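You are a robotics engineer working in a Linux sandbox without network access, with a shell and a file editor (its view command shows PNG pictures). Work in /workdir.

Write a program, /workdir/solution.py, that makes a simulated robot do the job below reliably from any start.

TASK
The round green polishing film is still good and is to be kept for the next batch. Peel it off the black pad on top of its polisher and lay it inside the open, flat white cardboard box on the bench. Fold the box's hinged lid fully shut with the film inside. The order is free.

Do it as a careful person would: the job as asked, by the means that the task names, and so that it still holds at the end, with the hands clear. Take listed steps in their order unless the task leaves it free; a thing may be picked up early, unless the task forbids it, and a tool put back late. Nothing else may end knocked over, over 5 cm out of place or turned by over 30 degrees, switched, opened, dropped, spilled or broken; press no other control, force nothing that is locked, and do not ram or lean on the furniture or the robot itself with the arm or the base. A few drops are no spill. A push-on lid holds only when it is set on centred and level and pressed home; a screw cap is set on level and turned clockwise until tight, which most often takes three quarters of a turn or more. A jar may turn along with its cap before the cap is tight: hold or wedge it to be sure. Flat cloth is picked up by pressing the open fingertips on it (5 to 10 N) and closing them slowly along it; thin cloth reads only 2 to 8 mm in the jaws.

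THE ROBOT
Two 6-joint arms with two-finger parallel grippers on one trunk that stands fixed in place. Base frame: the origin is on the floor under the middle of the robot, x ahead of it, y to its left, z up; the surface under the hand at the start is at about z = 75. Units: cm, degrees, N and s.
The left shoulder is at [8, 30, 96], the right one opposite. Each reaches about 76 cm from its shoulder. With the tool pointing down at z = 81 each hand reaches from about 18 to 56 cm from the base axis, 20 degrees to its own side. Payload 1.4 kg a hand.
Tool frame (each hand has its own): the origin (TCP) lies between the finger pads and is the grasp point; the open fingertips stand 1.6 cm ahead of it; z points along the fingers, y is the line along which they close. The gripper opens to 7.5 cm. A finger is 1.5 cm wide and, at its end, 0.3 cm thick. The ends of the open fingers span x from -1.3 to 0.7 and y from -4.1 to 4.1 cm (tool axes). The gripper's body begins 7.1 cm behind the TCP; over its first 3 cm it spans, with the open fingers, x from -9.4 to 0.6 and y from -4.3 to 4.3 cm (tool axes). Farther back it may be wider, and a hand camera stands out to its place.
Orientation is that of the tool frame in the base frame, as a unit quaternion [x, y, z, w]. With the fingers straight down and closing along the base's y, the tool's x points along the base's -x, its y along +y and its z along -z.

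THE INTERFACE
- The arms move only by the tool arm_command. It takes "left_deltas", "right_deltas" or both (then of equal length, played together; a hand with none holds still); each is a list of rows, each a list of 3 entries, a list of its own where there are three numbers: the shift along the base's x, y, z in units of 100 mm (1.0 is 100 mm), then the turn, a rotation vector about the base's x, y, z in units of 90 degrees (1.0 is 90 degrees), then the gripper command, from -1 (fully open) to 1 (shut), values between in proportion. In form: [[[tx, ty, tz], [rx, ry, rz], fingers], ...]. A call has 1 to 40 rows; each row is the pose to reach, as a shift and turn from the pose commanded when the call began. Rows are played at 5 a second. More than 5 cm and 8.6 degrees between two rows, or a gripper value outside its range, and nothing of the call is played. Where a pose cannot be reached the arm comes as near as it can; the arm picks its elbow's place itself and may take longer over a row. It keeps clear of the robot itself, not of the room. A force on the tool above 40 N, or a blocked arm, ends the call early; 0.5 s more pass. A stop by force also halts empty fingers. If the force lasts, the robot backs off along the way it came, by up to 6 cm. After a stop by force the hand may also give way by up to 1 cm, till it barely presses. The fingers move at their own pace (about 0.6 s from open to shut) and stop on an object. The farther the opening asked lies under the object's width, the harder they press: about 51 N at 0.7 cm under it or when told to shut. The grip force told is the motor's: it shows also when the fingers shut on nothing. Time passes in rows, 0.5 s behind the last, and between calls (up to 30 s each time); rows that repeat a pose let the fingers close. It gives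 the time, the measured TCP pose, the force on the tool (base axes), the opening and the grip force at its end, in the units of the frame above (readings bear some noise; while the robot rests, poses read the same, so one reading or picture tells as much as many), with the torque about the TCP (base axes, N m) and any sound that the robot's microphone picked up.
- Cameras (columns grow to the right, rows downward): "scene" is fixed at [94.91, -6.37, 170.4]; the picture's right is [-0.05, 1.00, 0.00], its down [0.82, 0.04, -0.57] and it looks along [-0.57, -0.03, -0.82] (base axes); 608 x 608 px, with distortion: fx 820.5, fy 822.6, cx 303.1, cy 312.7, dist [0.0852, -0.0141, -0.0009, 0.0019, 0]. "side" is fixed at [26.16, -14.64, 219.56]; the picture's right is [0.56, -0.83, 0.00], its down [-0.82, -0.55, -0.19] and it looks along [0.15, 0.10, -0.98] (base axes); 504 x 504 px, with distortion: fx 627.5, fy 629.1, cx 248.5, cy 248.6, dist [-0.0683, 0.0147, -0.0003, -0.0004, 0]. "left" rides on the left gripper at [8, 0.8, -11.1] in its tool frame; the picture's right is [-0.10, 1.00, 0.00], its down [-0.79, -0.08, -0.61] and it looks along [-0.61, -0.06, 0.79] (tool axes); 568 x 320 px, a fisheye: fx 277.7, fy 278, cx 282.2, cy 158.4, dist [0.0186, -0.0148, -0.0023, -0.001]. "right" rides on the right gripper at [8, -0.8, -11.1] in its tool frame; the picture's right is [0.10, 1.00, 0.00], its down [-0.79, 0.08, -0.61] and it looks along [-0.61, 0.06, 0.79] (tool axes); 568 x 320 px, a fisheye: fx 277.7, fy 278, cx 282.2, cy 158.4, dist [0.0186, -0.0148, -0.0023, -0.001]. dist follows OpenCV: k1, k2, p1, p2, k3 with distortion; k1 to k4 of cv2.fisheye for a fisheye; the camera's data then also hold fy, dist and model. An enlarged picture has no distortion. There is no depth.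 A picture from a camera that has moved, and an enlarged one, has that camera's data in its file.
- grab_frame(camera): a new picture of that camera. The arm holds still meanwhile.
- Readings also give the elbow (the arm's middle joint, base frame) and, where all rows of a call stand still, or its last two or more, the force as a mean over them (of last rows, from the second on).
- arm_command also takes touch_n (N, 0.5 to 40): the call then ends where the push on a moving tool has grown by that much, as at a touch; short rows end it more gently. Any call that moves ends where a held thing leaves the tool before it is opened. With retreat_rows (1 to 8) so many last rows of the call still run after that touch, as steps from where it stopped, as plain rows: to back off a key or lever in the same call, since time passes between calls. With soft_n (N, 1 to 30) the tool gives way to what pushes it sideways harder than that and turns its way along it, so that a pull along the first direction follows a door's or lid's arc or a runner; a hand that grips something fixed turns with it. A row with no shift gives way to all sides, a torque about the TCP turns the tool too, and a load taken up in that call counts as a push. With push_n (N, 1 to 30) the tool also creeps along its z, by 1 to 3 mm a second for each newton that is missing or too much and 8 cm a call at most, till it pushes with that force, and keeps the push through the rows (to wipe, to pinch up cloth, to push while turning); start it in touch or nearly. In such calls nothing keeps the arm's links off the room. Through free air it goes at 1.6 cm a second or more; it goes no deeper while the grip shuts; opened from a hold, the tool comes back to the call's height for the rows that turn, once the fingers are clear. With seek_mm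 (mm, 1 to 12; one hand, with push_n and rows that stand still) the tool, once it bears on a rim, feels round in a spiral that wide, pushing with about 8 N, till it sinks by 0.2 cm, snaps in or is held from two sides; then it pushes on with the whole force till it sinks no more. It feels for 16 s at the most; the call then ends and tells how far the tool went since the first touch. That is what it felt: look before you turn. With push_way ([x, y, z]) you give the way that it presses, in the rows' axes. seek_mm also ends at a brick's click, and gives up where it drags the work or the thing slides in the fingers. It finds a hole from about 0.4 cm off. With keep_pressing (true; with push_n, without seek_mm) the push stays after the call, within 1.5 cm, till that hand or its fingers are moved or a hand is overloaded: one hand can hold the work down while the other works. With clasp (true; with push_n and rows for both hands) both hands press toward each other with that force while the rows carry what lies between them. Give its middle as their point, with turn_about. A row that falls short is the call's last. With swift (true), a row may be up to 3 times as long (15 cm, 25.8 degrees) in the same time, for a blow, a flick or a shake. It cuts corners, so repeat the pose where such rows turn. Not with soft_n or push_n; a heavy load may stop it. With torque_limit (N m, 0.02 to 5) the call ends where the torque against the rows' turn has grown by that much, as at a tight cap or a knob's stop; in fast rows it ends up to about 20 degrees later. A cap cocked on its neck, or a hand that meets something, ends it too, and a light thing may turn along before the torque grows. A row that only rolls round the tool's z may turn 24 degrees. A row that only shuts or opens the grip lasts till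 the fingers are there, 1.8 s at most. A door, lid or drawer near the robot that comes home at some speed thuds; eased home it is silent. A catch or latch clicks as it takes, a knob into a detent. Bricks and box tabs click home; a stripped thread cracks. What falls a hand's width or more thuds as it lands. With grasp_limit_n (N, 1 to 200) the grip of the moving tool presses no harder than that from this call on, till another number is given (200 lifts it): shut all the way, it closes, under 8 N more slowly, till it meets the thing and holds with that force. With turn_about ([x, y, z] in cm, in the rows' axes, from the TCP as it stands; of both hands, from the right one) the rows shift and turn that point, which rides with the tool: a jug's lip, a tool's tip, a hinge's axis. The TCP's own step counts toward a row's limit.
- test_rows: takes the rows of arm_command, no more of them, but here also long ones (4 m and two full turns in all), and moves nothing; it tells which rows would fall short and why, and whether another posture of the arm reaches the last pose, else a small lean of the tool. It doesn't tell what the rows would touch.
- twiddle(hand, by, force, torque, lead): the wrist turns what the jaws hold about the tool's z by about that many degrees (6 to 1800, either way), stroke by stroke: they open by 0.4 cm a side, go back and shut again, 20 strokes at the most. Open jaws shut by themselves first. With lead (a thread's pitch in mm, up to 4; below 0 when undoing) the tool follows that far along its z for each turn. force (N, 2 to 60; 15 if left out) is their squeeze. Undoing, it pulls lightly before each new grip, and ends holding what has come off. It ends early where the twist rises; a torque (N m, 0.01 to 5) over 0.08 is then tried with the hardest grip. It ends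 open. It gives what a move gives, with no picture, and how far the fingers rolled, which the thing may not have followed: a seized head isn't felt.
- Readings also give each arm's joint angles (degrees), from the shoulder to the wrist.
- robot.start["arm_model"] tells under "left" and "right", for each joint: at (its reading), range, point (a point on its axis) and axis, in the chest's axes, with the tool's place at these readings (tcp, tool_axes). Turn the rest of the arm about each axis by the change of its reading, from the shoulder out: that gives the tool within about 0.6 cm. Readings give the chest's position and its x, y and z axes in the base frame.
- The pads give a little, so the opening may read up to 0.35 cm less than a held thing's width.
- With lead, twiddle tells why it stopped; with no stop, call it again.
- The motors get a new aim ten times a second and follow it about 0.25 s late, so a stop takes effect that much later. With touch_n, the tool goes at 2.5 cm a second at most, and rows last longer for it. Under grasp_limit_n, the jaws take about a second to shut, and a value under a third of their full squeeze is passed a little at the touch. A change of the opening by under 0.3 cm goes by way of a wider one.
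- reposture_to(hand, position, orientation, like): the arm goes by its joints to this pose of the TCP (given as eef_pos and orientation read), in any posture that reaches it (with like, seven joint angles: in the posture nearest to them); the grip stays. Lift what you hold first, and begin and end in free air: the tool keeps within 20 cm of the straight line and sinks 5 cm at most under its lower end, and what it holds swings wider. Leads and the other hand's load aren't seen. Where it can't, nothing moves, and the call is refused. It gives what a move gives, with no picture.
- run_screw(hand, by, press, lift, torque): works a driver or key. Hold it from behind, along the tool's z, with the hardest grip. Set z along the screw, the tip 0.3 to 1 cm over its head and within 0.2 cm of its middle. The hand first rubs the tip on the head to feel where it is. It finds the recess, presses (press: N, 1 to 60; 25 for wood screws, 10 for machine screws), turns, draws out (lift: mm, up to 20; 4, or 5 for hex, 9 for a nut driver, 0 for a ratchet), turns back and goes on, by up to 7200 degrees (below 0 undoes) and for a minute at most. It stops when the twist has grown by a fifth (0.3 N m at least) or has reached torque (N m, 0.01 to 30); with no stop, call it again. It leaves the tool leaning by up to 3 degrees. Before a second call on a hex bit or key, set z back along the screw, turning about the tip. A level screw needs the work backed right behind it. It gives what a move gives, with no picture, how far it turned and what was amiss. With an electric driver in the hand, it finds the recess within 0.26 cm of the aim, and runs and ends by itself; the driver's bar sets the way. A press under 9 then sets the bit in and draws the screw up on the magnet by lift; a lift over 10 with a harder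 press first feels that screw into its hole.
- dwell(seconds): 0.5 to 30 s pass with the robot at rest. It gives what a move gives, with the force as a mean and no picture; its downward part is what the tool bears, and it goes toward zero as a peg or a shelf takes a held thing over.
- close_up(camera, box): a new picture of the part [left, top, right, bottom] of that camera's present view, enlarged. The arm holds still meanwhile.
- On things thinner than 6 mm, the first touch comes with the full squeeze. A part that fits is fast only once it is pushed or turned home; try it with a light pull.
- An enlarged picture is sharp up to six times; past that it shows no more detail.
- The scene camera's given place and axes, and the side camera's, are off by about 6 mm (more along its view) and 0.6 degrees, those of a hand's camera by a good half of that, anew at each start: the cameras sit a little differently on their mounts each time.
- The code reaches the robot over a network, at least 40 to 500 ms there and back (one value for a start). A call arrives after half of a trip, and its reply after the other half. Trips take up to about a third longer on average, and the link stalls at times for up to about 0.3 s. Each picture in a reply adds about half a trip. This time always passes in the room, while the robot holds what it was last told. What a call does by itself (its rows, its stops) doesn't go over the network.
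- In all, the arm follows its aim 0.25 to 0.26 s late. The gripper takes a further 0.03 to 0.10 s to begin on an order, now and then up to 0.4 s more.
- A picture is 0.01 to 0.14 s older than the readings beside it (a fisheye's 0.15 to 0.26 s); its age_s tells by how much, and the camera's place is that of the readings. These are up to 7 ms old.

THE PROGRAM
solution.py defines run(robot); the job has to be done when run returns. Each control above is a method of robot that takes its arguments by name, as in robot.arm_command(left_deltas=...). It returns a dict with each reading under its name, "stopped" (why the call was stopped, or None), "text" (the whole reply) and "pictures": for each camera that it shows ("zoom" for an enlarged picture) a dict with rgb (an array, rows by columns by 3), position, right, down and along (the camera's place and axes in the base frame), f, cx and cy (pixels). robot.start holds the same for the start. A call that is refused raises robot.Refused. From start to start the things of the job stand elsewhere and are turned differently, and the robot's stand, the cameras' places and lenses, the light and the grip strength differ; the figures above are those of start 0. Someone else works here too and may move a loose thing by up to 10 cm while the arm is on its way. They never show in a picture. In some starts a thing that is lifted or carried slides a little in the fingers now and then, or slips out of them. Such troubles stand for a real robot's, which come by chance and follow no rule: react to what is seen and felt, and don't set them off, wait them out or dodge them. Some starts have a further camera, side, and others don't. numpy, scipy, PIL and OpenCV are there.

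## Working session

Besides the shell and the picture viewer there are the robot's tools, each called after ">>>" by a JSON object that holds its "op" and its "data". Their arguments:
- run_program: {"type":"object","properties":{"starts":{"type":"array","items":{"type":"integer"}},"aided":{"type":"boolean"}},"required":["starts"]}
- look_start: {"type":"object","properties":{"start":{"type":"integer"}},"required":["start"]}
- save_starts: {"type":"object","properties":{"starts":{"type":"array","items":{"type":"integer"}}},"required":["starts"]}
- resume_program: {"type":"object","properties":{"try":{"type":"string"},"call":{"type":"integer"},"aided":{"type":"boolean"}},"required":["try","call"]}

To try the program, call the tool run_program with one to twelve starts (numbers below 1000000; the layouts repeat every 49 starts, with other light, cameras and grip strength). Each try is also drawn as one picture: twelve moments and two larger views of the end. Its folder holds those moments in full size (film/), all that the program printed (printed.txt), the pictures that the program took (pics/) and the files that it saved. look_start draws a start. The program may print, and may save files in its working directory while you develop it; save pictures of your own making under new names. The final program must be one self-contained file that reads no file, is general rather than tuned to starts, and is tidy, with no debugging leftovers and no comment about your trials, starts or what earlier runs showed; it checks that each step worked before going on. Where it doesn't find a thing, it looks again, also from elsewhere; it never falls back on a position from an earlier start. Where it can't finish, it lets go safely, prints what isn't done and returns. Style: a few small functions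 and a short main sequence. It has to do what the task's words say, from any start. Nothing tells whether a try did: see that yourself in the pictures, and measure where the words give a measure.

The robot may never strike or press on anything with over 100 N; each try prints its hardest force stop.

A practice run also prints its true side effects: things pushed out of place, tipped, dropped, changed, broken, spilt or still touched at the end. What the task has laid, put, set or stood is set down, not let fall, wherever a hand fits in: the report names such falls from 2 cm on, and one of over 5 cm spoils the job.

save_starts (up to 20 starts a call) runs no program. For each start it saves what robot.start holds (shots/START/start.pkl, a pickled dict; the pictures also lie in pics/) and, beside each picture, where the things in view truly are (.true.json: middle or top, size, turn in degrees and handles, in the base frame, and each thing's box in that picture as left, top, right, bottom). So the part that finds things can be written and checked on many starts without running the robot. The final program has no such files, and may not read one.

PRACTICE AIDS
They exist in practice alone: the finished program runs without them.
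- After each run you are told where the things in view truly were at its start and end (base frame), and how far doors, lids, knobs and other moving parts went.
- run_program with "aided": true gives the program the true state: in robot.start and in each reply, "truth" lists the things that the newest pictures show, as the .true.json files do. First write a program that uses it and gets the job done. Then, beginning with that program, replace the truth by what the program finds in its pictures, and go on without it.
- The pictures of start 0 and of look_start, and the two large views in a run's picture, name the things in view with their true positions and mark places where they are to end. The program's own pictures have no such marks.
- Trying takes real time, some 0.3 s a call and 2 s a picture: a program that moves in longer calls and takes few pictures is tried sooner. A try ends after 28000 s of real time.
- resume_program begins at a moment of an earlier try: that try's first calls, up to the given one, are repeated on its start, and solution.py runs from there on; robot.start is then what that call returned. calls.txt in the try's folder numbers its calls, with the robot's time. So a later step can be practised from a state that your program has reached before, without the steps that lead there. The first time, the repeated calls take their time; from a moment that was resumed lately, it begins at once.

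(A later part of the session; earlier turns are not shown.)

View /workdir/runs/086_start7007/film.png

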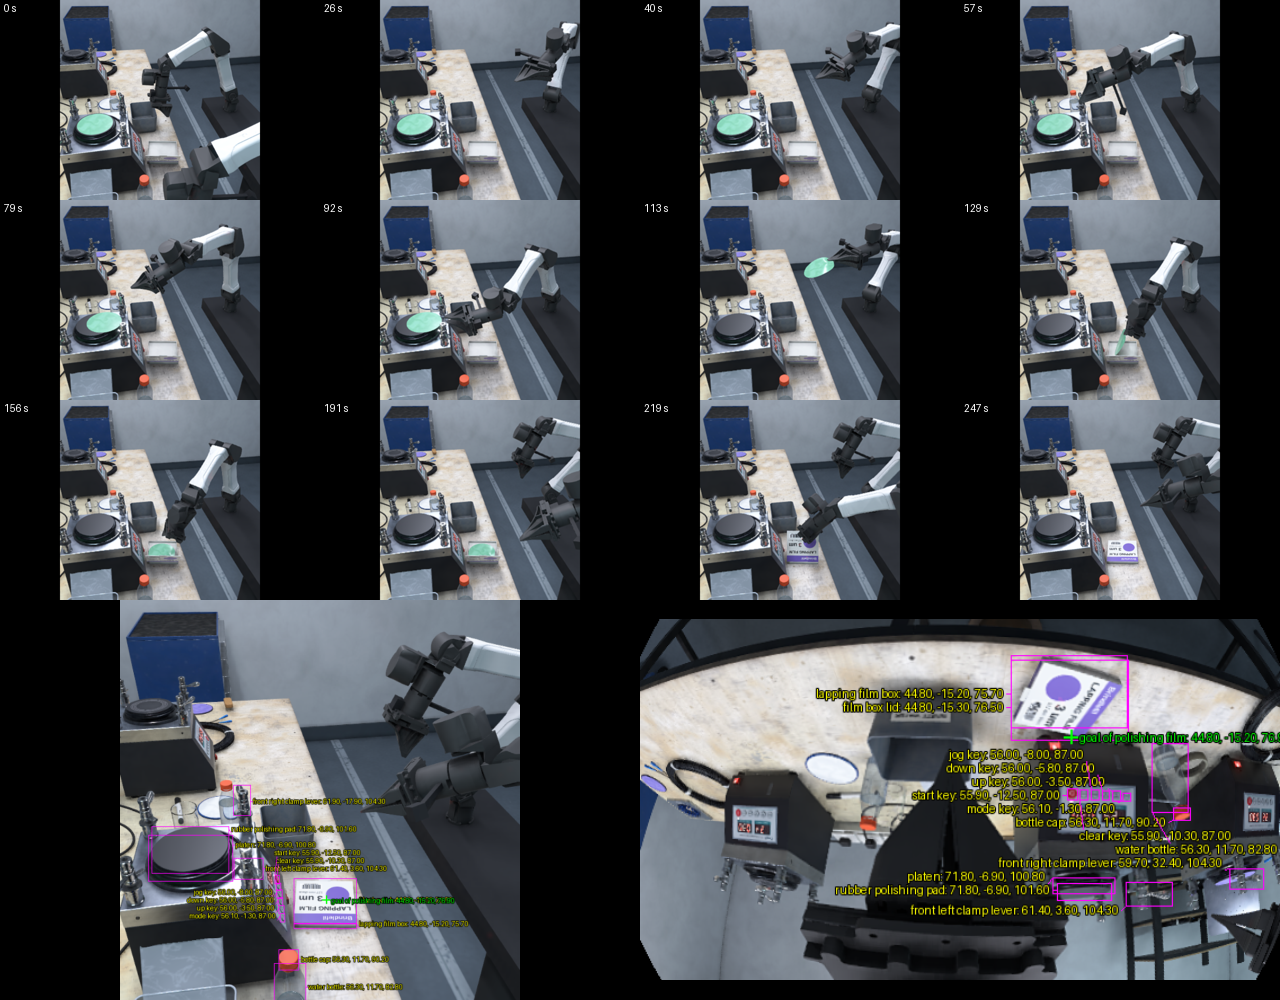

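>>> {"op": "run_program", "data": {"starts": [7019,7020,7021,7022,7023,7024,7025,7026,7027,7028,7029,7030]}}

```text
start 7019: the program ran to its end; ended at 202 s after 98 calls; force stops 0; side effects: none; picture: runs/087_start7019/film.png
truly, at the start (base frame, cm): polishing film middle [71.8, -6.9, 101.9]; lapping film box middle [44.7, -10.5, 75.7], turned 85.0 degrees; film box lid middle [33.7, -9.5, 82.3], turned to 125.0 degrees (shut 0.0, open 125.0); mains switch middle [53.4, 33.4, 78.5], turned to 12.0 degrees (shut -12.0, open 12.0); waste water tub middle [51.0, -38.5, 80.0], turned -90.0 degrees; short-tailed cable coil middle [37.4, 42.3, 76.1], turned -90.0 degrees; up key middle [55.4, 45.1, 87.0], slid to -0.0 (shut 0.0, open 0.1); mains switch middle [53.9, -15.2, 78.5], turned to 12.0 degrees (shut -12.0, open 12.0); mode key middle [55.4, 47.4, 87.0], slid to -0.0 (shut 0.0, open 0.1); start key middle [55.9, -12.5, 87.0], slid to -0.0 (shut 0.0, open 0.1); masking tape roll middle [59.4, 22.3, 76.0], turned -60.0 degrees; bottle cap middle [56.3, 11.7, 90.2], turned -70.0 degrees; clear key middle [55.9, -10.3, 87.0], slid to -0.0 (shut 0.0, open 0.1); front right clamp lever middle [59.7, 32.4, 104.3], turned to 112.0 degrees (shut 0.0, open 115.0); water bottle middle [56.3, 11.7, 82.8], turned -70.0 degrees; cable tail middle [52.1, 50.4, 77.2]
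truly, at the end (base frame, cm): polishing film middle [45.6, -10.4, 75.4]; lapping film box middle [45.3, -10.4, 75.7], turned 84.0 degrees; film box lid middle [45.4, -10.4, 76.5], turned to -0.0 degrees (shut 0.0, open 125.0); front right clamp lever middle [61.9, -17.9, 104.3], turned to 0.0 degrees (shut 0.0, open 115.0); start key middle [55.9, -12.5, 87.0], slid to -0.0 (shut 0.0, open 0.1); clear key middle [55.9, -10.3, 87.0], slid to -0.0 (shut 0.0, open 0.1); jog key middle [56.0, -8.0, 87.0], slid to -0.0 (shut 0.0, open 0.1); down key middle [56.0, -5.8, 87.0], slid to -0.0 (shut 0.0, open 0.1); up key middle [56.0, -3.5, 87.0], slid to -0.0 (shut 0.0, open 0.1); mode key middle [56.1, -1.3, 87.0], slid to -0.0 (shut 0.0, open 0.1); platen crank middle [71.1, -7.2, 100.0], turned to 0.0 degrees (shut 0.0, open 360.0); front left clamp lever middle [61.4, 3.6, 104.3], turned to 0.0 degrees (shut 0.0, open 115.0); rubber polishing pad middle [71.8, -6.9, 101.6], turned -90.0 degrees; mains switch middle [53.9, -15.2, 78.5], turned to 12.0 degrees (shut -12.0, open 12.0); platen middle [71.8, -6.9, 100.8], turned to -0.0 degrees (shut 0.0, open 360.0); second fibre polisher middle [68.6, -7.2, 91.2], turned -91.0 degrees
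truly, parts that move: film box lid turns from 0 (shut) to 125 (open) degrees: 125 at the start, -0 to 125 on the way, -0 at the end; mains switch turns from -12 (shut) to 12 (open) degrees: 12 at the start, 12 to 12 on the way, 12 at the end; up key slides from 0 (shut) to 1 (open) mm: -0 at the start, -0 to -0 on the way, -0 at the end; mains switch turns from -12 (shut) to 12 (open) degrees: 12 at the start, 12 to 12 on the way, 12 at the end; mode key slides from 0 (shut) to 1 (open) mm: -0 at the start, -0 to -0 on the way, -0 at the end; start key slides from 0 (shut) to 1 (open) mm: -0 at the start, -0 to -0 on the way, -0 at the end; clear key slides from 0 (shut) to 1 (open) mm: -0 at the start, -0 to -0 on the way, -0 at the end; front right clamp lever turns from 0 (shut) to 115 (open) degrees: 112 at the start, 0 to 112 on the way, 0 at the end
Done: the film lies in the box and the lid is shut.

start 7020: the program ran to its end; ended at 199 s after 98 calls; force stops 0; side effects: none; picture: runs/087_start7020/film.png
truly, at the start (base frame, cm): polishing film middle [71.8, 3.1, 101.9]; lapping film box middle [43.9, 6.2, 75.7], turned 83.0 degrees; film box lid middle [32.9, 7.5, 82.3], turned to 125.0 degrees (shut 0.0, open 125.0); waste water tub middle [51.0, -28.5, 80.0], turned -90.0 degrees; bottle cap middle [56.3, 21.7, 90.2], turned -70.0 degrees; water bottle middle [56.3, 21.7, 82.8], turned -70.0 degrees; mains switch middle [53.4, 43.4, 78.5], turned to 12.0 degrees (shut -12.0, open 12.0); start key middle [55.4, 46.2, 87.0], slid to -0.0 (shut 0.0, open 0.1); masking tape roll middle [59.4, 32.3, 76.0], turned -60.0 degrees; clear key middle [55.4, 48.4, 87.0], slid to -0.0 (shut 0.0, open 0.1); short-tailed cable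 coil middle [37.4, 52.3, 76.1], turned -90.0 degrees; jog key middle [55.4, 50.6, 87.0], slid to -0.0 (shut 0.0, open 0.1); mode key middle [56.1, 8.7, 87.0], slid to -0.0 (shut 0.0, open 0.1); down key middle [55.4, 52.9, 87.0], slid to -0.0 (shut 0.0, open 0.1); front right clamp lever middle [59.7, 42.4, 104.3], turned to 112.0 degrees (shut 0.0, open 115.0); bottle cap middle [66.0, -40.5, 90.2], turned -70.0 degrees
truly, at the end (base frame, cm): polishing film middle [44.5, 6.0, 75.4]; lapping film box middle [44.2, 6.1, 75.7], turned 83.0 degrees; film box lid middle [44.3, 6.1, 76.5], turned to -0.0 degrees (shut 0.0, open 125.0); front left clamp lever middle [61.4, 13.6, 104.3], turned to 0.0 degrees (shut 0.0, open 115.0); bottle cap middle [56.3, 21.7, 90.2], turned -70.0 degrees; mode key middle [56.1, 8.7, 87.0], slid to -0.0 (shut 0.0, open 0.1); up key middle [56.0, 6.5, 87.0], slid to -0.0 (shut 0.0, open 0.1); down key middle [56.0, 4.2, 87.0], slid to -0.0 (shut 0.0, open 0.1); jog key middle [56.0, 2.0, 87.0], slid to -0.0 (shut 0.0, open 0.1); clear key middle [55.9, -0.3, 87.0], slid to -0.0 (shut 0.0, open 0.1); water bottle middle [56.3, 21.7, 82.8], turned -70.0 degrees; start key middle [55.9, -2.5, 87.0], slid to -0.0 (shut 0.0, open 0.1); front right clamp lever middle [61.9, -7.9, 104.3], turned to 0.0 degrees (shut 0.0, open 115.0); rubber polishing pad middle [71.8, 3.1, 101.6], turned -90.0 degrees; platen middle [71.8, 3.1, 100.8], turned to -0.0 degrees (shut 0.0, open 360.0); front right clamp lever middle [59.7, 42.4, 104.3], turned to 112.0 degrees (shut 0.0, open 115.0)
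truly, parts that move: film box lid turns from 0 (shut) to 125 (open) degrees: 125 at the start, -0 to 125 on the way, -0 at the end; mains switch turns from -12 (shut) to 12 (open) degrees: 12 at the start, 12 to 12 on the way, 12 at the end; start key slides from 0 (shut) to 1 (open) mm: -0 at the start, -0 to -0 on the way, -0 at the end; clear key slides from 0 (shut) to 1 (open) mm: -0 at the start, -0 to -0 on the way, -0 at the end; jog key slides from 0 (shut) to 1 (open) mm: -0 at the start, -0 to -0 on the way, -0 at the end; mode key slides from 0 (shut) to 1 (open) mm: -0 at the start, -0 to -0 on the way, -0 at the end; down key slides from 0 (shut) to 1 (open) mm: -0 at the start, -0 to -0 on the way, -0 at the end; front right clamp lever turns from 0 (shut) to 115 (open) degrees: 112 at the start, 0 to 112 on the way, 0 at the end
Done: the film lies in the box and the lid is shut.

start 7021: the program ran to its end; ended at 219 s after 100 calls; force stops 0; side effects: none; picture: runs/087_start7021/film.png
truly, at the start (base frame, cm): polishing film middle [71.8, -6.9, 101.9]; lapping film box middle [42.0, -14.6, 75.7], turned 24.0 degrees; film box lid middle [37.6, -4.5, 82.3], turned to 125.0 degrees (shut 0.0, open 125.0); waste water tub middle [51.0, -38.5, 80.0], turned -90.0 degrees; mains switch middle [53.4, 33.4, 78.5], turned to 12.0 degrees (shut -12.0, open 12.0); short-tailed cable coil middle [37.4, 42.3, 76.1], turned -90.0 degrees; down key middle [55.4, 42.9, 87.0], slid to -0.0 (shut 0.0, open 0.1); up key middle [55.4, 45.1, 87.0], slid to -0.0 (shut 0.0, open 0.1); mains switch middle [53.9, -15.2, 78.5], turned to 12.0 degrees (shut -12.0, open 12.0); mode key middle [55.4, 47.4, 87.0], slid to -0.0 (shut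 0.0, open 0.1); start key middle [55.9, -12.5, 87.0], slid to -0.0 (shut 0.0, open 0.1); masking tape roll middle [59.4, 22.3, 76.0], turned -60.0 degrees; bottle cap middle [56.3, 11.7, 90.2], turned -70.0 degrees; front right clamp lever middle [59.7, 32.4, 104.3], turned to 112.0 degrees (shut 0.0, open 115.0); water bottle middle [56.3, 11.7, 82.8], turned -70.0 degrees; clear key middle [55.9, -10.3, 87.0], slid to -0.0 (shut 0.0, open 0.1)
truly, at the end (base frame, cm): polishing film middle [42.7, -14.4, 75.4]; lapping film box middle [42.4, -14.7, 75.7], turned 24.0 degrees; film box lid middle [42.5, -14.8, 76.5], turned to -0.0 degrees (shut 0.0, open 125.0); front right clamp lever middle [61.9, -17.9, 104.3], turned to 0.0 degrees (shut 0.0, open 115.0); start key middle [55.9, -12.5, 87.0], slid to -0.0 (shut 0.0, open 0.1); clear key middle [55.9, -10.3, 87.0], slid to -0.0 (shut 0.0, open 0.1); jog key middle [56.0, -8.0, 87.0], slid to -0.0 (shut 0.0, open 0.1); down key middle [56.0, -5.8, 87.0], slid to -0.0 (shut 0.0, open 0.1); up key middle [56.0, -3.5, 87.0], slid to -0.0 (shut 0.0, open 0.1); mains switch middle [53.9, -15.2, 78.5], turned to 12.0 degrees (shut -12.0, open 12.0); mode key middle [56.1, -1.3, 87.0], slid to -0.0 (shut 0.0, open 0.1); platen crank middle [71.1, -7.2, 100.0], turned to 0.0 degrees (shut 0.0, open 360.0); waste water tub middle [51.0, -38.5, 80.0], turned -90.0 degrees; rubber polishing pad middle [71.8, -6.9, 101.6], turned -90.0 degrees; platen middle [71.8, -6.9, 100.8], turned to -0.0 degrees (shut 0.0, open 360.0); front left clamp lever middle [61.4, 3.6, 104.3], turned to 0.0 degrees (shut 0.0, open 115.0)
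truly, parts that move: film box lid turns from 0 (shut) to 125 (open) degrees: 125 at the start, -0 to 125 on the way, -0 at the end; mains switch turns from -12 (shut) to 12 (open) degrees: 12 at the start, 12 to 12 on the way, 12 at the end; down key slides from 0 (shut) to 1 (open) mm: -0 at the start, -0 to -0 on the way, -0 at the end; up key slides from 0 (shut) to 1 (open) mm: -0 at the start, -0 to -0 on the way, -0 at the end; mains switch turns from -12 (shut) to 12 (open) degrees: 12 at the start, 12 to 12 on the way, 12 at the end; mode key slides from 0 (shut) to 1 (open) mm: -0 at the start, -0 to -0 on the way, -0 at the end; start key slides from 0 (shut) to 1 (open) mm: -0 at the start, -0 to -0 on the way, -0 at the end; front right clamp lever turns from 0 (shut) to 115 (open) degrees: 112 at the start, 0 to 112 on the way, 0 at the end
Done: the film lies in the box and the lid is shut.

start 7022: the program ran to its end; ended at 268 s after 109 calls; force stops 0; side effects: none; picture: runs/087_start7022/film.png
truly, at the start (base frame, cm): polishing film middle [71.8, -1.9, 101.9]; lapping film box middle [42.8, -10.0, 75.7], turned -27.0 degrees; film box lid middle [47.9, -0.2, 82.3], turned to 124.8 degrees (shut 0.0, open 125.0); waste water tub middle [51.0, -33.5, 80.0], turned -90.0 degrees; start key middle [55.4, 41.2, 87.0], slid to -0.0 (shut 0.0, open 0.1); clear key middle [55.4, 43.4, 87.0], slid to -0.0 (shut 0.0, open 0.1); short-tailed cable coil middle [37.4, 47.3, 76.1], turned -90.0 degrees; bottle cap middle [56.3, 16.7, 90.2], turned -70.0 degrees; jog key middle [55.4, 45.6, 87.0], slid to -0.0 (shut 0.0, open 0.1); water bottle middle [56.3, 16.7, 82.8], turned -70.0 degrees; down key middle [55.4, 47.9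, 87.0], slid to -0.0 (shut 0.0, open 0.1); masking tape roll middle [59.4, 27.3, 76.0], turned -60.0 degrees; up key middle [55.4, 50.1, 87.0], slid to -0.0 (shut 0.0, open 0.1); mains switch middle [53.9, -10.2, 78.5], turned to 12.0 degrees (shut -12.0, open 12.0); front right clamp lever middle [59.7, 37.4, 104.3], turned to 112.0 degrees (shut 0.0, open 115.0); mode key middle [55.4, 52.4, 87.0], slid to -0.0 (shut 0.0, open 0.1)
truly, at the end (base frame, cm): polishing film middle [43.0, -10.2, 75.4]; lapping film box middle [42.7, -10.0, 75.7], turned -27.0 degrees; film box lid middle [42.7, -10.1, 76.5], turned to -0.0 degrees (shut 0.0, open 125.0); front left clamp lever middle [61.4, 8.6, 104.3], turned to 0.0 degrees (shut 0.0, open 115.0); front right clamp lever middle [61.9, -12.9, 104.3], turned to 0.0 degrees (shut 0.0, open 115.0); mode key middle [56.1, 3.7, 87.0], slid to -0.0 (shut 0.0, open 0.1); up key middle [56.0, 1.5, 87.0], slid to -0.0 (shut 0.0, open 0.1); down key middle [56.0, -0.8, 87.0], slid to -0.0 (shut 0.0, open 0.1); jog key middle [56.0, -3.0, 87.0], slid to -0.0 (shut 0.0, open 0.1); bottle cap middle [56.3, 16.7, 90.2], turned -70.0 degrees; clear key middle [55.9, -5.3, 87.0], slid to -0.0 (shut 0.0, open 0.1); start key middle [55.9, -7.5, 87.0], slid to -0.0 (shut 0.0, open 0.1); rubber polishing pad middle [71.8, -1.9, 101.6], turned -90.0 degrees; platen middle [71.8, -1.9, 100.8], turned to -0.0 degrees (shut 0.0, open 360.0); water bottle middle [56.3, 16.7, 82.8], turned -70.0 degrees; mains switch middle [53.9, -10.2, 78.5], turned to 12.0 degrees (shut -12.0, open 12.0)
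truly, parts that move: film box lid turns from 0 (shut) to 125 (open) degrees: 124.8 at the start, -0 to 125 on the way, -0 at the end; start key slides from 0 (shut) to 1 (open) mm: -0 at the start, -0 to -0 on the way, -0 at the end; clear key slides from 0 (shut) to 1 (open) mm: -0 at the start, -0 to -0 on the way, -0 at the end; jog key slides from 0 (shut) to 1 (open) mm: -0 at the start, -0 to -0 on the way, -0 at the end; down key slides from 0 (shut) to 1 (open) mm: -0 at the start, -0 to -0 on the way, -0 at the end; up key slides from 0 (shut) to 1 (open) mm: -0 at the start, -0 to -0 on the way, -0 at the end; mains switch turns from -12 (shut) to 12 (open) degrees: 12 at the start, 12 to 12 on the way, 12 at the end; front right clamp lever turns from 0 (shut) to 115 (open) degrees: 112 at the start, 0 to 112 on the way, 0 at the end
Done: the film lies in the box and the lid is shut.

start 7023: the program ran to its end; ended at 258 s after 121 calls; force stops 0; side effects: none; picture: runs/087_start7023/film.png
truly, at the start (base frame, cm): polishing film middle [76.9, 24.6, 101.9]; lapping film box middle [54.0, 3.7, 75.7], turned 141.0 degrees; film box lid middle [47.0, -4.9, 82.3], turned to 125.0 degrees (shut 0.0, open 125.0); bottle cap middle [52.8, 26.9, 90.2], turned -25.0 degrees; start key middle [34.8, 43.5, 87.0], slid to -0.0 (shut 0.0, open 0.1); water bottle middle [52.8, 26.9, 82.8], turned -25.0 degrees; mains switch middle [35.4, 40.2, 78.5], turned to 12.0 degrees (shut -12.0, open 12.0); masking tape roll middle [47.4, 36.6, 76.0], turned -15.0 degrees; clear key middle [33.2, 45.1, 87.0], slid to -0.0 (shut 0.0, open 0.1); jog key middle [31.6, 46.7, 87.0], slid to -0.0 (shut 0.0, open 0.1); down key middle [30.1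, 48.3, 87.0], slid to -0.0 (shut 0.0, open 0.1); front right clamp lever middle [40.5, 43.9, 104.3], turned to 112.0 degrees (shut 0.0, open 115.0); mode key middle [26.9, 51.4, 87.0], slid to -0.0 (shut 0.0, open 0.1); mode key middle [61.8, 17.5, 87.0], slid to -0.0 (shut 0.0, open 0.1); short-tailed cable coil middle [17.7, 35.1, 76.1], turned -45.0 degrees; rubber polishing pad middle [60.2, 45.6, 81.5], turned -48.0 degrees
truly, at the end (base frame, cm): polishing film middle [54.3, 3.4, 75.4]; lapping film box middle [54.2, 3.7, 75.7], turned 140.0 degrees; film box lid middle [54.3, 3.8, 76.5], turned to -0.0 degrees (shut 0.0, open 125.0); front left clamp lever middle [62.1, 24.8, 104.3], turned to 0.0 degrees (shut 0.0, open 115.0); bottle cap middle [52.8, 26.9, 90.2], turned -25.0 degrees; mode key middle [61.8, 17.5, 87.0], slid to -0.0 (shut 0.0, open 0.1); up key middle [63.3, 15.9, 87.0], slid to -0.0 (shut 0.0, open 0.1); down key middle [64.9, 14.3, 87.0], slid to -0.0 (shut 0.0, open 0.1); jog key middle [66.5, 12.7, 87.0], slid to -0.0 (shut 0.0, open 0.1); front right clamp lever middle [77.6, 9.9, 104.3], turned to 0.0 degrees (shut 0.0, open 115.0); clear key middle [68.0, 11.1, 87.0], slid to -0.0 (shut 0.0, open 0.1); front right clamp lever middle [40.5, 43.9, 104.3], turned to 112.0 degrees (shut 0.0, open 115.0); rubber polishing pad middle [76.9, 24.7, 101.6], turned -45.0 degrees; platen middle [76.9, 24.6, 100.8], turned to -0.0 degrees (shut 0.0, open 360.0); water bottle middle [52.8, 26.9, 82.8], turned -25.0 degrees; start key middle [69.6, 9.5, 87.0], slid to -0.0 (shut 0.0, open 0.1)
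truly, parts that move: film box lid turns from 0 (shut) to 125 (open) degrees: 125 at the start, -0 to 125 on the way, -0 at the end; start key slides from 0 (shut) to 1 (open) mm: -0 at the start, -0 to -0 on the way, -0 at the end; mains switch turns from -12 (shut) to 12 (open) degrees: 12 at the start, 12 to 12 on the way, 12 at the end; clear key slides from 0 (shut) to 1 (open) mm: -0 at the start, -0 to -0 on the way, -0 at the end; jog key slides from 0 (shut) to 1 (open) mm: -0 at the start, -0 to -0 on the way, -0 at the end; down key slides from 0 (shut) to 1 (open) mm: -0 at the start, -0 to -0 on the way, -0 at the end; front right clamp lever turns from 0 (shut) to 115 (open) degrees: 112 at the start, 0 to 112 on the way, 0 at the end; mode key slides from 0 (shut) to 1 (open) mm: -0 at the start, -0 to -0 on the way, -0 at the end
Done: the film lies in the box and the lid is shut.

start 7024: the program ran to its end; ended at 204 s after 98 calls; force stops 0; side effects: none; picture: runs/087_start7024/film.png
truly, at the start (base frame, cm): polishing film middle [66.8, -6.9, 101.9]; lapping film box middle [38.4, -14.6, 75.7], turned 178.0 degrees; film box lid middle [38.0, -25.3, 82.5], turned to 121.9 degrees (shut 0.0, open 125.0); waste water tub middle [46.0, -38.5, 80.0], turned -90.0 degrees; short-tailed cable coil middle [32.4, 42.3, 76.1], turned -90.0 degrees; mains switch middle [48.9, -15.2, 78.5], turned to 12.0 degrees (shut -12.0, open 12.0); mains switch middle [48.4, 33.4, 78.5], turned to 12.0 degrees (shut -12.0, open 12.0); start key middle [50.4, 36.2, 87.0], slid to -0.0 (shut 0.0, open 0.1); start key middle [50.9, -12.5, 87.0], slid to -0.0 (shut 0.0, open 0.1); clear key middle [50.4, 38.4, 87.0], slid to -0.0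 (shut 0.0, open 0.1); jog key middle [50.4, 40.6, 87.0], slid to -0.0 (shut 0.0, open 0.1); clear key middle [50.9, -10.3, 87.0], slid to -0.0 (shut 0.0, open 0.1); down key middle [50.4, 42.9, 87.0], slid to -0.0 (shut 0.0, open 0.1); jog key middle [51.0, -8.0, 87.0], slid to -0.0 (shut 0.0, open 0.1); up key middle [50.4, 45.1, 87.0], slid to -0.0 (shut 0.0, open 0.1); front right clamp lever middle [56.9, -17.9, 104.3], turned to 0.0 degrees (shut 0.0, open 115.0)
truly, at the end (base frame, cm): polishing film middle [39.1, -13.9, 75.4]; lapping film box middle [38.8, -14.2, 75.7], turned 177.0 degrees; film box lid middle [38.8, -14.1, 76.5], turned to -0.0 degrees (shut 0.0, open 125.0); front right clamp lever middle [56.9, -17.9, 104.3], turned to 0.0 degrees (shut 0.0, open 115.0); start key middle [50.9, -12.5, 87.0], slid to -0.0 (shut 0.0, open 0.1); clear key middle [50.9, -10.3, 87.0], slid to -0.0 (shut 0.0, open 0.1); jog key middle [51.0, -8.0, 87.0], slid to -0.0 (shut 0.0, open 0.1); down key middle [51.0, -5.8, 87.0], slid to -0.0 (shut 0.0, open 0.1); up key middle [51.0, -3.5, 87.0], slid to -0.0 (shut 0.0, open 0.1); mains switch middle [48.9, -15.2, 78.5], turned to 12.0 degrees (shut -12.0, open 12.0); mode key middle [51.1, -1.3, 87.0], slid to -0.0 (shut 0.0, open 0.1); platen crank middle [66.1, -7.2, 100.0], turned to 0.0 degrees (shut 0.0, open 360.0); rubber polishing pad middle [66.8, -6.9, 101.6], turned -90.0 degrees; platen middle [66.8, -6.9, 100.8], turned to -0.0 degrees (shut 0.0, open 360.0); front left clamp lever middle [56.4, 3.6, 104.3], turned to 0.0 degrees (shut 0.0, open 115.0); waste water tub middle [46.0, -38.5, 80.0], turned -90.0 degrees
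truly, parts that move: film box lid turns from 0 (shut) to 125 (open) degrees: 121.9 at the start, -0 to 122.3 on the way, -0 at the end; mains switch turns from -12 (shut) to 12 (open) degrees: 12 at the start, 12 to 12 on the way, 12 at the end; mains switch turns from -12 (shut) to 12 (open) degrees: 12 at the start, 12 to 12 on the way, 12 at the end; start key slides from 0 (shut) to 1 (open) mm: -0 at the start, -0 to -0 on the way, -0 at the end; clear key slides from 0 (shut) to 1 (open) mm: -0 at the start, -0 to -0 on the way, -0 at the end; jog key slides from 0 (shut) to 1 (open) mm: -0 at the start, -0 to -0 on the way, -0 at the end; down key slides from 0 (shut) to 1 (open) mm: -0 at the start, -0 to -0 on the way, -0 at the end; up key slides from 0 (shut) to 1 (open) mm: -0 at the start, -0 to -0 on the way, -0 at the end
Done: the film lies in the box and the lid is shut.

start 7025: the program ran to its end; ended at 236 s after 107 calls; force stops 0; side effects: none; picture: runs/087_start7025/film.png
truly, at the start (base frame, cm): polishing film middle [71.8, -6.9, 101.9]; lapping film box middle [42.0, -0.1, 75.7], turned 18.0 degrees; film box lid middle [38.6, 10.4, 82.3], turned to 125.0 degrees (shut 0.0, open 125.0); waste water tub middle [51.0, -38.5, 80.0], turned -90.0 degrees; mains switch middle [53.4, 33.4, 78.5], turned to 12.0 degrees (shut -12.0, open 12.0); short-tailed cable coil middle [37.4, 42.3, 76.1], turned -90.0 degrees; jog key middle [55.4, 40.6, 87.0], slid to -0.0 (shut 0.0, open 0.1); down key middle [55.4, 42.9, 87.0], slid to -0.0 (shut 0.0, open 0.1); up key middle [55.4, 45.1, 87.0], slid to -0.0 (shut 0.0, open 0.1); mains switch middle [53.9, -15.2, 78.5], turned to 12.0 degrees (shut -12.0, open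 12.0); mode key middle [55.4, 47.4, 87.0], slid to -0.0 (shut 0.0, open 0.1); start key middle [55.9, -12.5, 87.0], slid to -0.0 (shut 0.0, open 0.1); masking tape roll middle [59.4, 22.3, 76.0], turned -60.0 degrees; bottle cap middle [56.3, 11.7, 90.2], turned -70.0 degrees; front right clamp lever middle [59.7, 32.4, 104.3], turned to 112.0 degrees (shut 0.0, open 115.0); clear key middle [55.9, -10.3, 87.0], slid to -0.0 (shut 0.0, open 0.1)
truly, at the end (base frame, cm): polishing film middle [42.5, -0.4, 75.4]; lapping film box middle [42.1, -0.3, 75.7], turned 18.0 degrees; film box lid middle [42.2, -0.4, 76.5], turned to -0.0 degrees (shut 0.0, open 125.0); front left clamp lever middle [61.4, 3.6, 104.3], turned to 0.0 degrees (shut 0.0, open 115.0); bottle cap middle [56.3, 11.7, 90.2], turned -70.0 degrees; mode key middle [56.1, -1.3, 87.0], slid to -0.0 (shut 0.0, open 0.1); up key middle [56.0, -3.5, 87.0], slid to -0.0 (shut 0.0, open 0.1); down key middle [56.0, -5.8, 87.0], slid to -0.0 (shut 0.0, open 0.1); jog key middle [56.0, -8.0, 87.0], slid to -0.0 (shut 0.0, open 0.1); water bottle middle [56.3, 11.7, 82.8], turned -70.0 degrees; clear key middle [55.9, -10.3, 87.0], slid to -0.0 (shut 0.0, open 0.1); front right clamp lever middle [59.7, 32.4, 104.3], turned to 112.0 degrees (shut 0.0, open 115.0); start key middle [55.9, -12.5, 87.0], slid to -0.0 (shut 0.0, open 0.1); front right clamp lever middle [61.9, -17.9, 104.3], turned to 0.0 degrees (shut 0.0, open 115.0); rubber polishing pad middle [71.8, -6.9, 101.6], turned -90.0 degrees; platen middle [71.8, -6.9, 100.8], turned to -0.0 degrees (shut 0.0, open 360.0)
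truly, parts that move: film box lid turns from 0 (shut) to 125 (open) degrees: 125 at the start, -0 to 125 on the way, -0 at the end; mains switch turns from -12 (shut) to 12 (open) degrees: 12 at the start, 12 to 12 on the way, 12 at the end; jog key slides from 0 (shut) to 1 (open) mm: -0 at the start, -0 to -0 on the way, -0 at the end; down key slides from 0 (shut) to 1 (open) mm: -0 at the start, -0 to -0 on the way, -0 at the end; up key slides from 0 (shut) to 1 (open) mm: -0 at the start, -0 to -0 on the way, -0 at the end; mains switch turns from -12 (shut) to 12 (open) degrees: 12 at the start, 12 to 12 on the way, 12 at the end; mode key slides from 0 (shut) to 1 (open) mm: -0 at the start, -0 to -0 on the way, -0 at the end; start key slides from 0 (shut) to 1 (open) mm: -0 at the start, -0 to -0 on the way, -0 at the end
Done: the film lies in the box and the lid is shut.

start 7026: the program ran to its end; ended at 263 s after 117 calls; force stops 0; side effects: none; picture: runs/087_start7026/film.png
truly, at the start (base frame, cm): polishing film middle [74.1, -27.4, 101.9]; lapping film box middle [58.7, -1.4, 75.7], turned 33.0 degrees; film box lid middle [52.6, 7.8, 82.3], turned to 125.0 degrees (shut 0.0, open 125.0); waste water tub middle [37.1, -35.0, 80.0], turned -135.0 degrees; mains switch middle [55.6, -20.6, 78.5], turned to 12.0 degrees (shut -12.0, open 12.0); start key middle [59.0, -20.1, 87.0], slid to -0.0 (shut 0.0, open 0.1); clear key middle [60.6, -18.5, 87.0], slid to -0.0 (shut 0.0, open 0.1); bottle cap middle [39.2, -54.1, 90.2], turned -115.0 degrees; water bottle middle [39.2, -54.1, 82.8], turned -115.0 degrees; front right clamp lever middle [59.4, -28.1, 104.3], turned to 0.0 degrees (shut 0.0, open 115.0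); lint-free wipe middle [53.8, -47.1, 75.1]; jog key middle [62.2, -17.0, 87.0], slid to -0.0 (shut 0.0, open 0.1); down key middle [63.8, -15.4, 87.0], slid to -0.0 (shut 0.0, open 0.1); up key middle [65.4, -13.8, 87.0], slid to -0.0 (shut 0.0, open 0.1); mode key middle [67.0, -12.3, 87.0], slid to -0.0 (shut 0.0, open 0.1); second fibre polisher middle [71.7, -25.3, 91.2], turned -136.0 degrees
truly, at the end (base frame, cm): polishing film middle [58.8, -1.0, 75.4]; lapping film box middle [58.7, -1.4, 75.7], turned 33.0 degrees; film box lid middle [58.7, -1.5, 76.5], turned to -0.0 degrees (shut 0.0, open 125.0); waste water tub middle [37.1, -35.0, 80.0], turned -135.0 degrees; bottle cap middle [39.2, -54.1, 90.2], turned -115.0 degrees; front right clamp lever middle [59.4, -28.1, 104.3], turned to 0.0 degrees (shut 0.0, open 115.0); water bottle middle [39.2, -54.1, 82.8], turned -115.0 degrees; front left clamp lever middle [74.3, -12.6, 104.3], turned to 0.0 degrees (shut 0.0, open 115.0); bottle cap middle [76.4, -3.3, 90.2], turned -115.0 degrees; start key middle [59.0, -20.1, 87.0], slid to -0.0 (shut 0.0, open 0.1); mode key middle [67.0, -12.3, 87.0], slid to -0.0 (shut 0.0, open 0.1); up key middle [65.4, -13.8, 87.0], slid to -0.0 (shut 0.0, open 0.1); down key middle [63.8, -15.4, 87.0], slid to -0.0 (shut 0.0, open 0.1); mains switch middle [55.6, -20.6, 78.5], turned to 12.0 degrees (shut -12.0, open 12.0); clear key middle [60.6, -18.5, 87.0], slid to -0.0 (shut 0.0, open 0.1); jog key middle [62.2, -17.0, 87.0], slid to -0.0 (shut 0.0, open 0.1)
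truly, parts that move: film box lid turns from 0 (shut) to 125 (open) degrees: 125 at the start, -0 to 125 on the way, -0 at the end; mains switch turns from -12 (shut) to 12 (open) degrees: 12 at the start, 12 to 12 on the way, 12 at the end; start key slides from 0 (shut) to 1 (open) mm: -0 at the start, -0 to -0 on the way, -0 at the end; clear key slides from 0 (shut) to 1 (open) mm: -0 at the start, -0 to -0 on the way, -0 at the end; front right clamp lever turns from 0 (shut) to 115 (open) degrees: 0 at the start, 0 to 0 on the way, 0 at the end; jog key slides from 0 (shut) to 1 (open) mm: -0 at the start, -0 to -0 on the way, -0 at the end; down key slides from 0 (shut) to 1 (open) mm: -0 at the start, -0 to -0 on the way, -0 at the end; up key slides from 0 (shut) to 1 (open) mm: -0 at the start, -0 to -0 on the way, -0 at the end
Done: the film lies in the box and the lid is shut.

start 7027: the program ran to its end; ended at 210 s after 101 calls; force stops 0; side effects: none; picture: runs/087_start7027/film.png
truly, at the start (base frame, cm): polishing film middle [71.8, -6.9, 101.9]; lapping film box middle [44.1, -12.1, 75.7], turned 91.0 degrees; film box lid middle [33.0, -12.3, 82.3], turned to 125.0 degrees (shut 0.0, open 125.0); mains switch middle [53.4, 33.4, 78.5], turned to 12.0 degrees (shut -12.0, open 12.0); waste water tub middle [51.0, -38.5, 80.0], turned -90.0 degrees; short-tailed cable coil middle [37.4, 42.3, 76.1], turned -90.0 degrees; jog key middle [55.4, 40.6, 87.0], slid to -0.0 (shut 0.0, open 0.1); down key middle [55.4, 42.9, 87.0], slid to -0.0 (shut 0.0, open 0.1); up key middle [55.4, 45.1, 87.0], slid to -0.0 (shut 0.0, open 0.1); mains switch middle [53.9, -15.2, 78.5], turned to 12.0 degrees (shut -12.0,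 open 12.0); mode key middle [55.4, 47.4, 87.0], slid to -0.0 (shut 0.0, open 0.1); start key middle [55.9, -12.5, 87.0], slid to -0.0 (shut 0.0, open 0.1); masking tape roll middle [59.4, 22.3, 76.0], turned -60.0 degrees; bottle cap middle [56.3, 11.7, 90.2], turned -70.0 degrees; clear key middle [55.9, -10.3, 87.0], slid to -0.0 (shut 0.0, open 0.1); water bottle middle [56.3, 11.7, 82.8], turned -70.0 degrees
truly, at the end (base frame, cm): polishing film middle [44.1, -11.7, 75.4]; lapping film box middle [44.3, -12.1, 75.7], turned 91.0 degrees; film box lid middle [44.4, -12.1, 76.5], turned to -0.0 degrees (shut 0.0, open 125.0); front right clamp lever middle [61.9, -17.9, 104.3], turned to 0.0 degrees (shut 0.0, open 115.0); start key middle [55.9, -12.5, 87.0], slid to -0.0 (shut 0.0, open 0.1); clear key middle [55.9, -10.3, 87.0], slid to -0.0 (shut 0.0, open 0.1); jog key middle [56.0, -8.0, 87.0], slid to -0.0 (shut 0.0, open 0.1); down key middle [56.0, -5.8, 87.0], slid to -0.0 (shut 0.0, open 0.1); up key middle [56.0, -3.5, 87.0], slid to -0.0 (shut 0.0, open 0.1); platen crank middle [71.1, -7.2, 100.0], turned to 0.0 degrees (shut 0.0, open 360.0); mode key middle [56.1, -1.3, 87.0], slid to -0.0 (shut 0.0, open 0.1); rubber polishing pad middle [71.8, -6.9, 101.6], turned -90.0 degrees; mains switch middle [53.9, -15.2, 78.5], turned to 12.0 degrees (shut -12.0, open 12.0); platen middle [71.8, -6.9, 100.8], turned to -0.0 degrees (shut 0.0, open 360.0); front left clamp lever middle [61.4, 3.6, 104.3], turned to 0.0 degrees (shut 0.0, open 115.0); second fibre polisher middle [68.6, -7.2, 91.2], turned -91.0 degrees
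truly, parts that move: film box lid turns from 0 (shut) to 125 (open) degrees: 125 at the start, -0 to 125 on the way, -0 at the end; mains switch turns from -12 (shut) to 12 (open) degrees: 12 at the start, 12 to 12 on the way, 12 at the end; jog key slides from 0 (shut) to 1 (open) mm: -0 at the start, -0 to -0 on the way, -0 at the end; down key slides from 0 (shut) to 1 (open) mm: -0 at the start, -0 to -0 on the way, -0 at the end; up key slides from 0 (shut) to 1 (open) mm: -0 at the start, -0 to -0 on the way, -0 at the end; mains switch turns from -12 (shut) to 12 (open) degrees: 12 at the start, 12 to 12 on the way, 12 at the end; mode key slides from 0 (shut) to 1 (open) mm: -0 at the start, -0 to -0 on the way, -0 at the end; start key slides from 0 (shut) to 1 (open) mm: -0 at the start, -0 to -0 on the way, -0 at the end
Done: the film lies in the box and the lid is shut.

start 7028: the program ran to its end; ended at 240 s after 112 calls; force stops 0; side effects: none; picture: runs/087_start7028/film.png
truly, at the start (base frame, cm): polishing film middle [66.8, -1.9, 101.9]; lapping film box middle [37.7, 8.1, 75.7], turned 7.0 degrees; film box lid middle [36.3, 19.1, 82.3], turned to 125.0 degrees (shut 0.0, open 125.0); waste water tub middle [46.0, -33.5, 80.0], turned -90.0 degrees; start key middle [50.4, 41.2, 87.0], slid to -0.0 (shut 0.0, open 0.1); mains switch middle [48.4, 38.4, 78.5], turned to 12.0 degrees (shut -12.0, open 12.0); clear key middle [50.4, 43.4, 87.0], slid to -0.0 (shut 0.0, open 0.1); bottle cap middle [51.3, 16.7, 90.2], turned -70.0 degrees; water bottle middle [51.3, 16.7, 82.8], turned -70.0 degrees; jog key middle [50.4, 45.6, 87.0], slid to -0.0 (shut 0.0, open 0.1); masking tape roll middle [54.4, 27.3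, 76.0], turned -60.0 degrees; down key middle [50.4, 47.9, 87.0], slid to -0.0 (shut 0.0, open 0.1); short-tailed cable coil middle [32.4, 47.3, 76.1], turned -90.0 degrees; up key middle [50.4, 50.1, 87.0], slid to -0.0 (shut 0.0, open 0.1); front right clamp lever middle [54.7, 37.4, 104.3], turned to 112.0 degrees (shut 0.0, open 115.0); mains switch middle [48.9, -10.2, 78.5], turned to 12.0 degrees (shut -12.0, open 12.0)
truly, at the end (base frame, cm): polishing film middle [38.4, 7.3, 75.4]; lapping film box middle [38.1, 7.5, 75.7], turned 7.0 degrees; film box lid middle [38.1, 7.4, 76.5], turned to -0.0 degrees (shut 0.0, open 125.0); front left clamp lever middle [56.4, 8.6, 104.3], turned to 0.0 degrees (shut 0.0, open 115.0); bottle cap middle [51.3, 16.7, 90.2], turned -70.0 degrees; mode key middle [51.1, 3.7, 87.0], slid to -0.0 (shut 0.0, open 0.1); up key middle [51.0, 1.5, 87.0], slid to -0.0 (shut 0.0, open 0.1); water bottle middle [51.3, 16.7, 82.8], turned -70.0 degrees; down key middle [51.0, -0.8, 87.0], slid to -0.0 (shut 0.0, open 0.1); jog key middle [51.0, -3.0, 87.0], slid to -0.0 (shut 0.0, open 0.1); front right clamp lever middle [54.7, 37.4, 104.3], turned to 112.0 degrees (shut 0.0, open 115.0); clear key middle [50.9, -5.3, 87.0], slid to -0.0 (shut 0.0, open 0.1); start key middle [50.9, -7.5, 87.0], slid to -0.0 (shut 0.0, open 0.1); rubber polishing pad middle [66.8, -1.9, 101.6], turned -90.0 degrees; platen middle [66.8, -1.9, 100.8], turned to -0.0 degrees (shut 0.0, open 360.0); front right clamp lever middle [56.9, -12.9, 104.3], turned to 0.0 degrees (shut 0.0, open 115.0)
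truly, parts that move: film box lid turns from 0 (shut) to 125 (open) degrees: 125 at the start, -0 to 125 on the way, -0 at the end; start key slides from 0 (shut) to 1 (open) mm: -0 at the start, -0 to -0 on the way, -0 at the end; mains switch turns from -12 (shut) to 12 (open) degrees: 12 at the start, 12 to 12 on the way, 12 at the end; clear key slides from 0 (shut) to 1 (open) mm: -0 at the start, -0 to -0 on the way, -0 at the end; jog key slides from 0 (shut) to 1 (open) mm: -0 at the start, -0 to -0 on the way, -0 at the end; down key slides from 0 (shut) to 1 (open) mm: -0 at the start, -0 to -0 on the way, -0 at the end; up key slides from 0 (shut) to 1 (open) mm: -0 at the start, -0 to -0 on the way, -0 at the end; front right clamp lever turns from 0 (shut) to 115 (open) degrees: 112 at the start, 0 to 112 on the way, 0 at the end
Done: the film lies in the box and the lid is shut.

start 7029: the program ran to its end; ended at 199 s after 97 calls; force stops 0; side effects: none; picture: runs/087_start7029/film.png
truly, at the start (base frame, cm): polishing film middle [60.0, -48.6, 101.9]; lapping film box middle [42.6, -24.3, 75.7], turned 51.0 degrees; film box lid middle [33.9, -17.4, 82.3], turned to 125.0 degrees (shut 0.0, open 125.0); jog key middle [48.0, -38.2, 87.0], slid to -0.0 (shut 0.0, open 0.1); clear key middle [46.4, -39.7, 87.0], slid to -0.0 (shut 0.0, open 0.1); down key middle [49.7, -36.6, 87.0], slid to -0.0 (shut 0.0, open 0.1); start key middle [44.8, -41.3, 87.0], slid to -0.0 (shut 0.0, open 0.1); up key middle [51.3, -35.1, 87.0], slid to -0.0 (shut 0.0, open 0.1); mode key middle [52.9, -33.5, 87.0], slid to -0.0 (shut 0.0, open 0.1); mains switch middle [41.5, -41.8, 78.5], turned to 12.0 degrees (shut -12.0, open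 12.0); bottle cap middle [62.2, -24.5, 90.2], turned -115.0 degrees; water bottle middle [62.2, -24.5, 82.8], turned -115.0 degrees; second fibre polisher middle [57.6, -46.5, 91.2], turned -136.0 degrees; front right clamp lever middle [45.3, -49.3, 104.3], turned to 0.0 degrees (shut 0.0, open 115.0); front left clamp lever middle [60.1, -33.8, 104.3], turned to 0.0 degrees (shut 0.0, open 115.0); platen crank middle [59.3, -48.3, 100.0], turned to 0.0 degrees (shut 0.0, open 360.0)
truly, at the end (base frame, cm): polishing film middle [42.9, -24.5, 75.4]; lapping film box middle [42.6, -24.3, 75.7], turned 51.0 degrees; film box lid middle [42.7, -24.4, 76.5], turned to -0.0 degrees (shut 0.0, open 125.0); front left clamp lever middle [60.1, -33.8, 104.3], turned to 0.0 degrees (shut 0.0, open 115.0); front right clamp lever middle [45.3, -49.3, 104.3], turned to 0.0 degrees (shut 0.0, open 115.0); down key middle [49.7, -36.6, 87.0], slid to -0.0 (shut 0.0, open 0.1); jog key middle [48.0, -38.2, 87.0], slid to -0.0 (shut 0.0, open 0.1); up key middle [51.3, -35.1, 87.0], slid to -0.0 (shut 0.0, open 0.1); clear key middle [46.4, -39.7, 87.0], slid to -0.0 (shut 0.0, open 0.1); mode key middle [52.9, -33.5, 87.0], slid to -0.0 (shut 0.0, open 0.1); start key middle [44.8, -41.3, 87.0], slid to -0.0 (shut 0.0, open 0.1); rubber polishing pad middle [60.0, -48.6, 101.6], turned -135.0 degrees; platen middle [60.0, -48.6, 100.8], turned to -0.0 degrees (shut 0.0, open 360.0); bottle cap middle [62.2, -24.5, 90.2], turned -115.0 degrees; second fibre polisher middle [57.6, -46.5, 91.2], turned -136.0 degrees; mains switch middle [41.5, -41.8, 78.5], turned to 12.0 degrees (shut -12.0, open 12.0)
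truly, parts that move: film box lid turns from 0 (shut) to 125 (open) degrees: 125 at the start, -0 to 125 on the way, -0 at the end; jog key slides from 0 (shut) to 1 (open) mm: -0 at the start, -0 to -0 on the way, -0 at the end; clear key slides from 0 (shut) to 1 (open) mm: -0 at the start, -0 to -0 on the way, -0 at the end; down key slides from 0 (shut) to 1 (open) mm: -0 at the start, -0 to -0 on the way, -0 at the end; start key slides from 0 (shut) to 1 (open) mm: -0 at the start, -0 to -0 on the way, -0 at the end; up key slides from 0 (shut) to 1 (open) mm: -0 at the start, -0 to -0 on the way, -0 at the end; mode key slides from 0 (shut) to 1 (open) mm: -0 at the start, -0 to -0 on the way, -0 at the end; mains switch turns from -12 (shut) to 12 (open) degrees: 12 at the start, 12 to 12 on the way, 12 at the end
Done: the film lies in the box and the lid is shut.

start 7030: the program ran to its end; ended at 209 s after 103 calls; force stops 0; side effects: none; picture: runs/087_start7030/film.png
truly, at the start (base frame, cm): polishing film middle [66.8, 3.1, 101.9]; lapping film box middle [38.9, -3.7, 75.7], turned -165.0 degrees; film box lid middle [41.8, -14.4, 82.3], turned to 125.0 degrees (shut 0.0, open 125.0); waste water tub middle [46.0, -28.5, 80.0], turned -90.0 degrees; bottle cap middle [51.3, 21.7, 90.2], turned -70.0 degrees; water bottle middle [51.3, 21.7, 82.8], turned -70.0 degrees; mains switch middle [48.4, 43.4, 78.5], turned to 12.0 degrees (shut -12.0, open 12.0); masking tape roll middle [54.4, 32.3, 76.0], turned -60.0 degrees; start key middle [50.4, 46.2, 87.0], slid to -0.0 (shut 0.0, open 0.1); clear key middle [50.4, 48.4, 87.0], slid to -0.0 (shut 0.0, open 0.1); jog key middle [50.4, 50.6, 87.0], slid to -0.0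 (shut 0.0, open 0.1); bottle cap middle [61.0, -40.5, 90.2], turned -70.0 degrees; mode key middle [51.1, 8.7, 87.0], slid to -0.0 (shut 0.0, open 0.1); water bottle middle [61.0, -40.5, 82.8], turned -70.0 degrees; front right clamp lever middle [54.7, 42.4, 104.3], turned to 112.0 degrees (shut 0.0, open 115.0); down key middle [50.4, 52.9, 87.0], slid to -0.0 (shut 0.0, open 0.1)
truly, at the end (base frame, cm): polishing film middle [39.3, -3.6, 75.4]; lapping film box middle [39.2, -3.3, 75.7], turned -165.0 degrees; film box lid middle [39.1, -3.2, 76.5], turned to -0.0 degrees (shut 0.0, open 125.0); front right clamp lever middle [56.9, -7.9, 104.3], turned to 0.0 degrees (shut 0.0, open 115.0); start key middle [50.9, -2.5, 87.0], slid to -0.0 (shut 0.0, open 0.1); clear key middle [50.9, -0.3, 87.0], slid to -0.0 (shut 0.0, open 0.1); jog key middle [51.0, 2.0, 87.0], slid to -0.0 (shut 0.0, open 0.1); down key middle [51.0, 4.2, 87.0], slid to -0.0 (shut 0.0, open 0.1); up key middle [51.0, 6.5, 87.0], slid to -0.0 (shut 0.0, open 0.1); mains switch middle [48.9, -5.2, 78.5], turned to 12.0 degrees (shut -12.0, open 12.0); mode key middle [51.1, 8.7, 87.0], slid to -0.0 (shut 0.0, open 0.1); rubber polishing pad middle [66.8, 3.1, 101.6], turned -90.0 degrees; platen middle [66.8, 3.1, 100.8], turned to -0.0 degrees (shut 0.0, open 360.0); front left clamp lever middle [56.4, 13.6, 104.3], turned to 0.0 degrees (shut 0.0, open 115.0); second fibre polisher middle [63.6, 2.8, 91.2], turned -91.0 degrees; back right clamp lever middle [75.1, -8.1, 104.3], turned to 0.0 degrees (shut 0.0, open 115.0)
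truly, parts that move: film box lid turns from 0 (shut) to 125 (open) degrees: 125 at the start, -0 to 125 on the way, -0 at the end; mains switch turns from -12 (shut) to 12 (open) degrees: 12 at the start, 12 to 12 on the way, 12 at the end; start key slides from 0 (shut) to 1 (open) mm: -0 at the start, -0 to -0 on the way, -0 at the end; clear key slides from 0 (shut) to 1 (open) mm: -0 at the start, -0 to -0 on the way, -0 at the end; jog key slides from 0 (shut) to 1 (open) mm: -0 at the start, -0 to -0 on the way, -0 at the end; mode key slides from 0 (shut) to 1 (open) mm: -0 at the start, -0 to -0 on the way, -0 at the end; front right clamp lever turns from 0 (shut) to 115 (open) degrees: 112 at the start, 0 to 112 on the way, 0 at the end; down key slides from 0 (shut) to 1 (open) mm: -0 at the start, -0 to -0 on the way, -0 at the end
Done: the film lies in the box and the lid is shut.
```

```bash
cd /workdir; cmp solution.py dev/solution_v9_clean.py && echo same
```

```text
same
```

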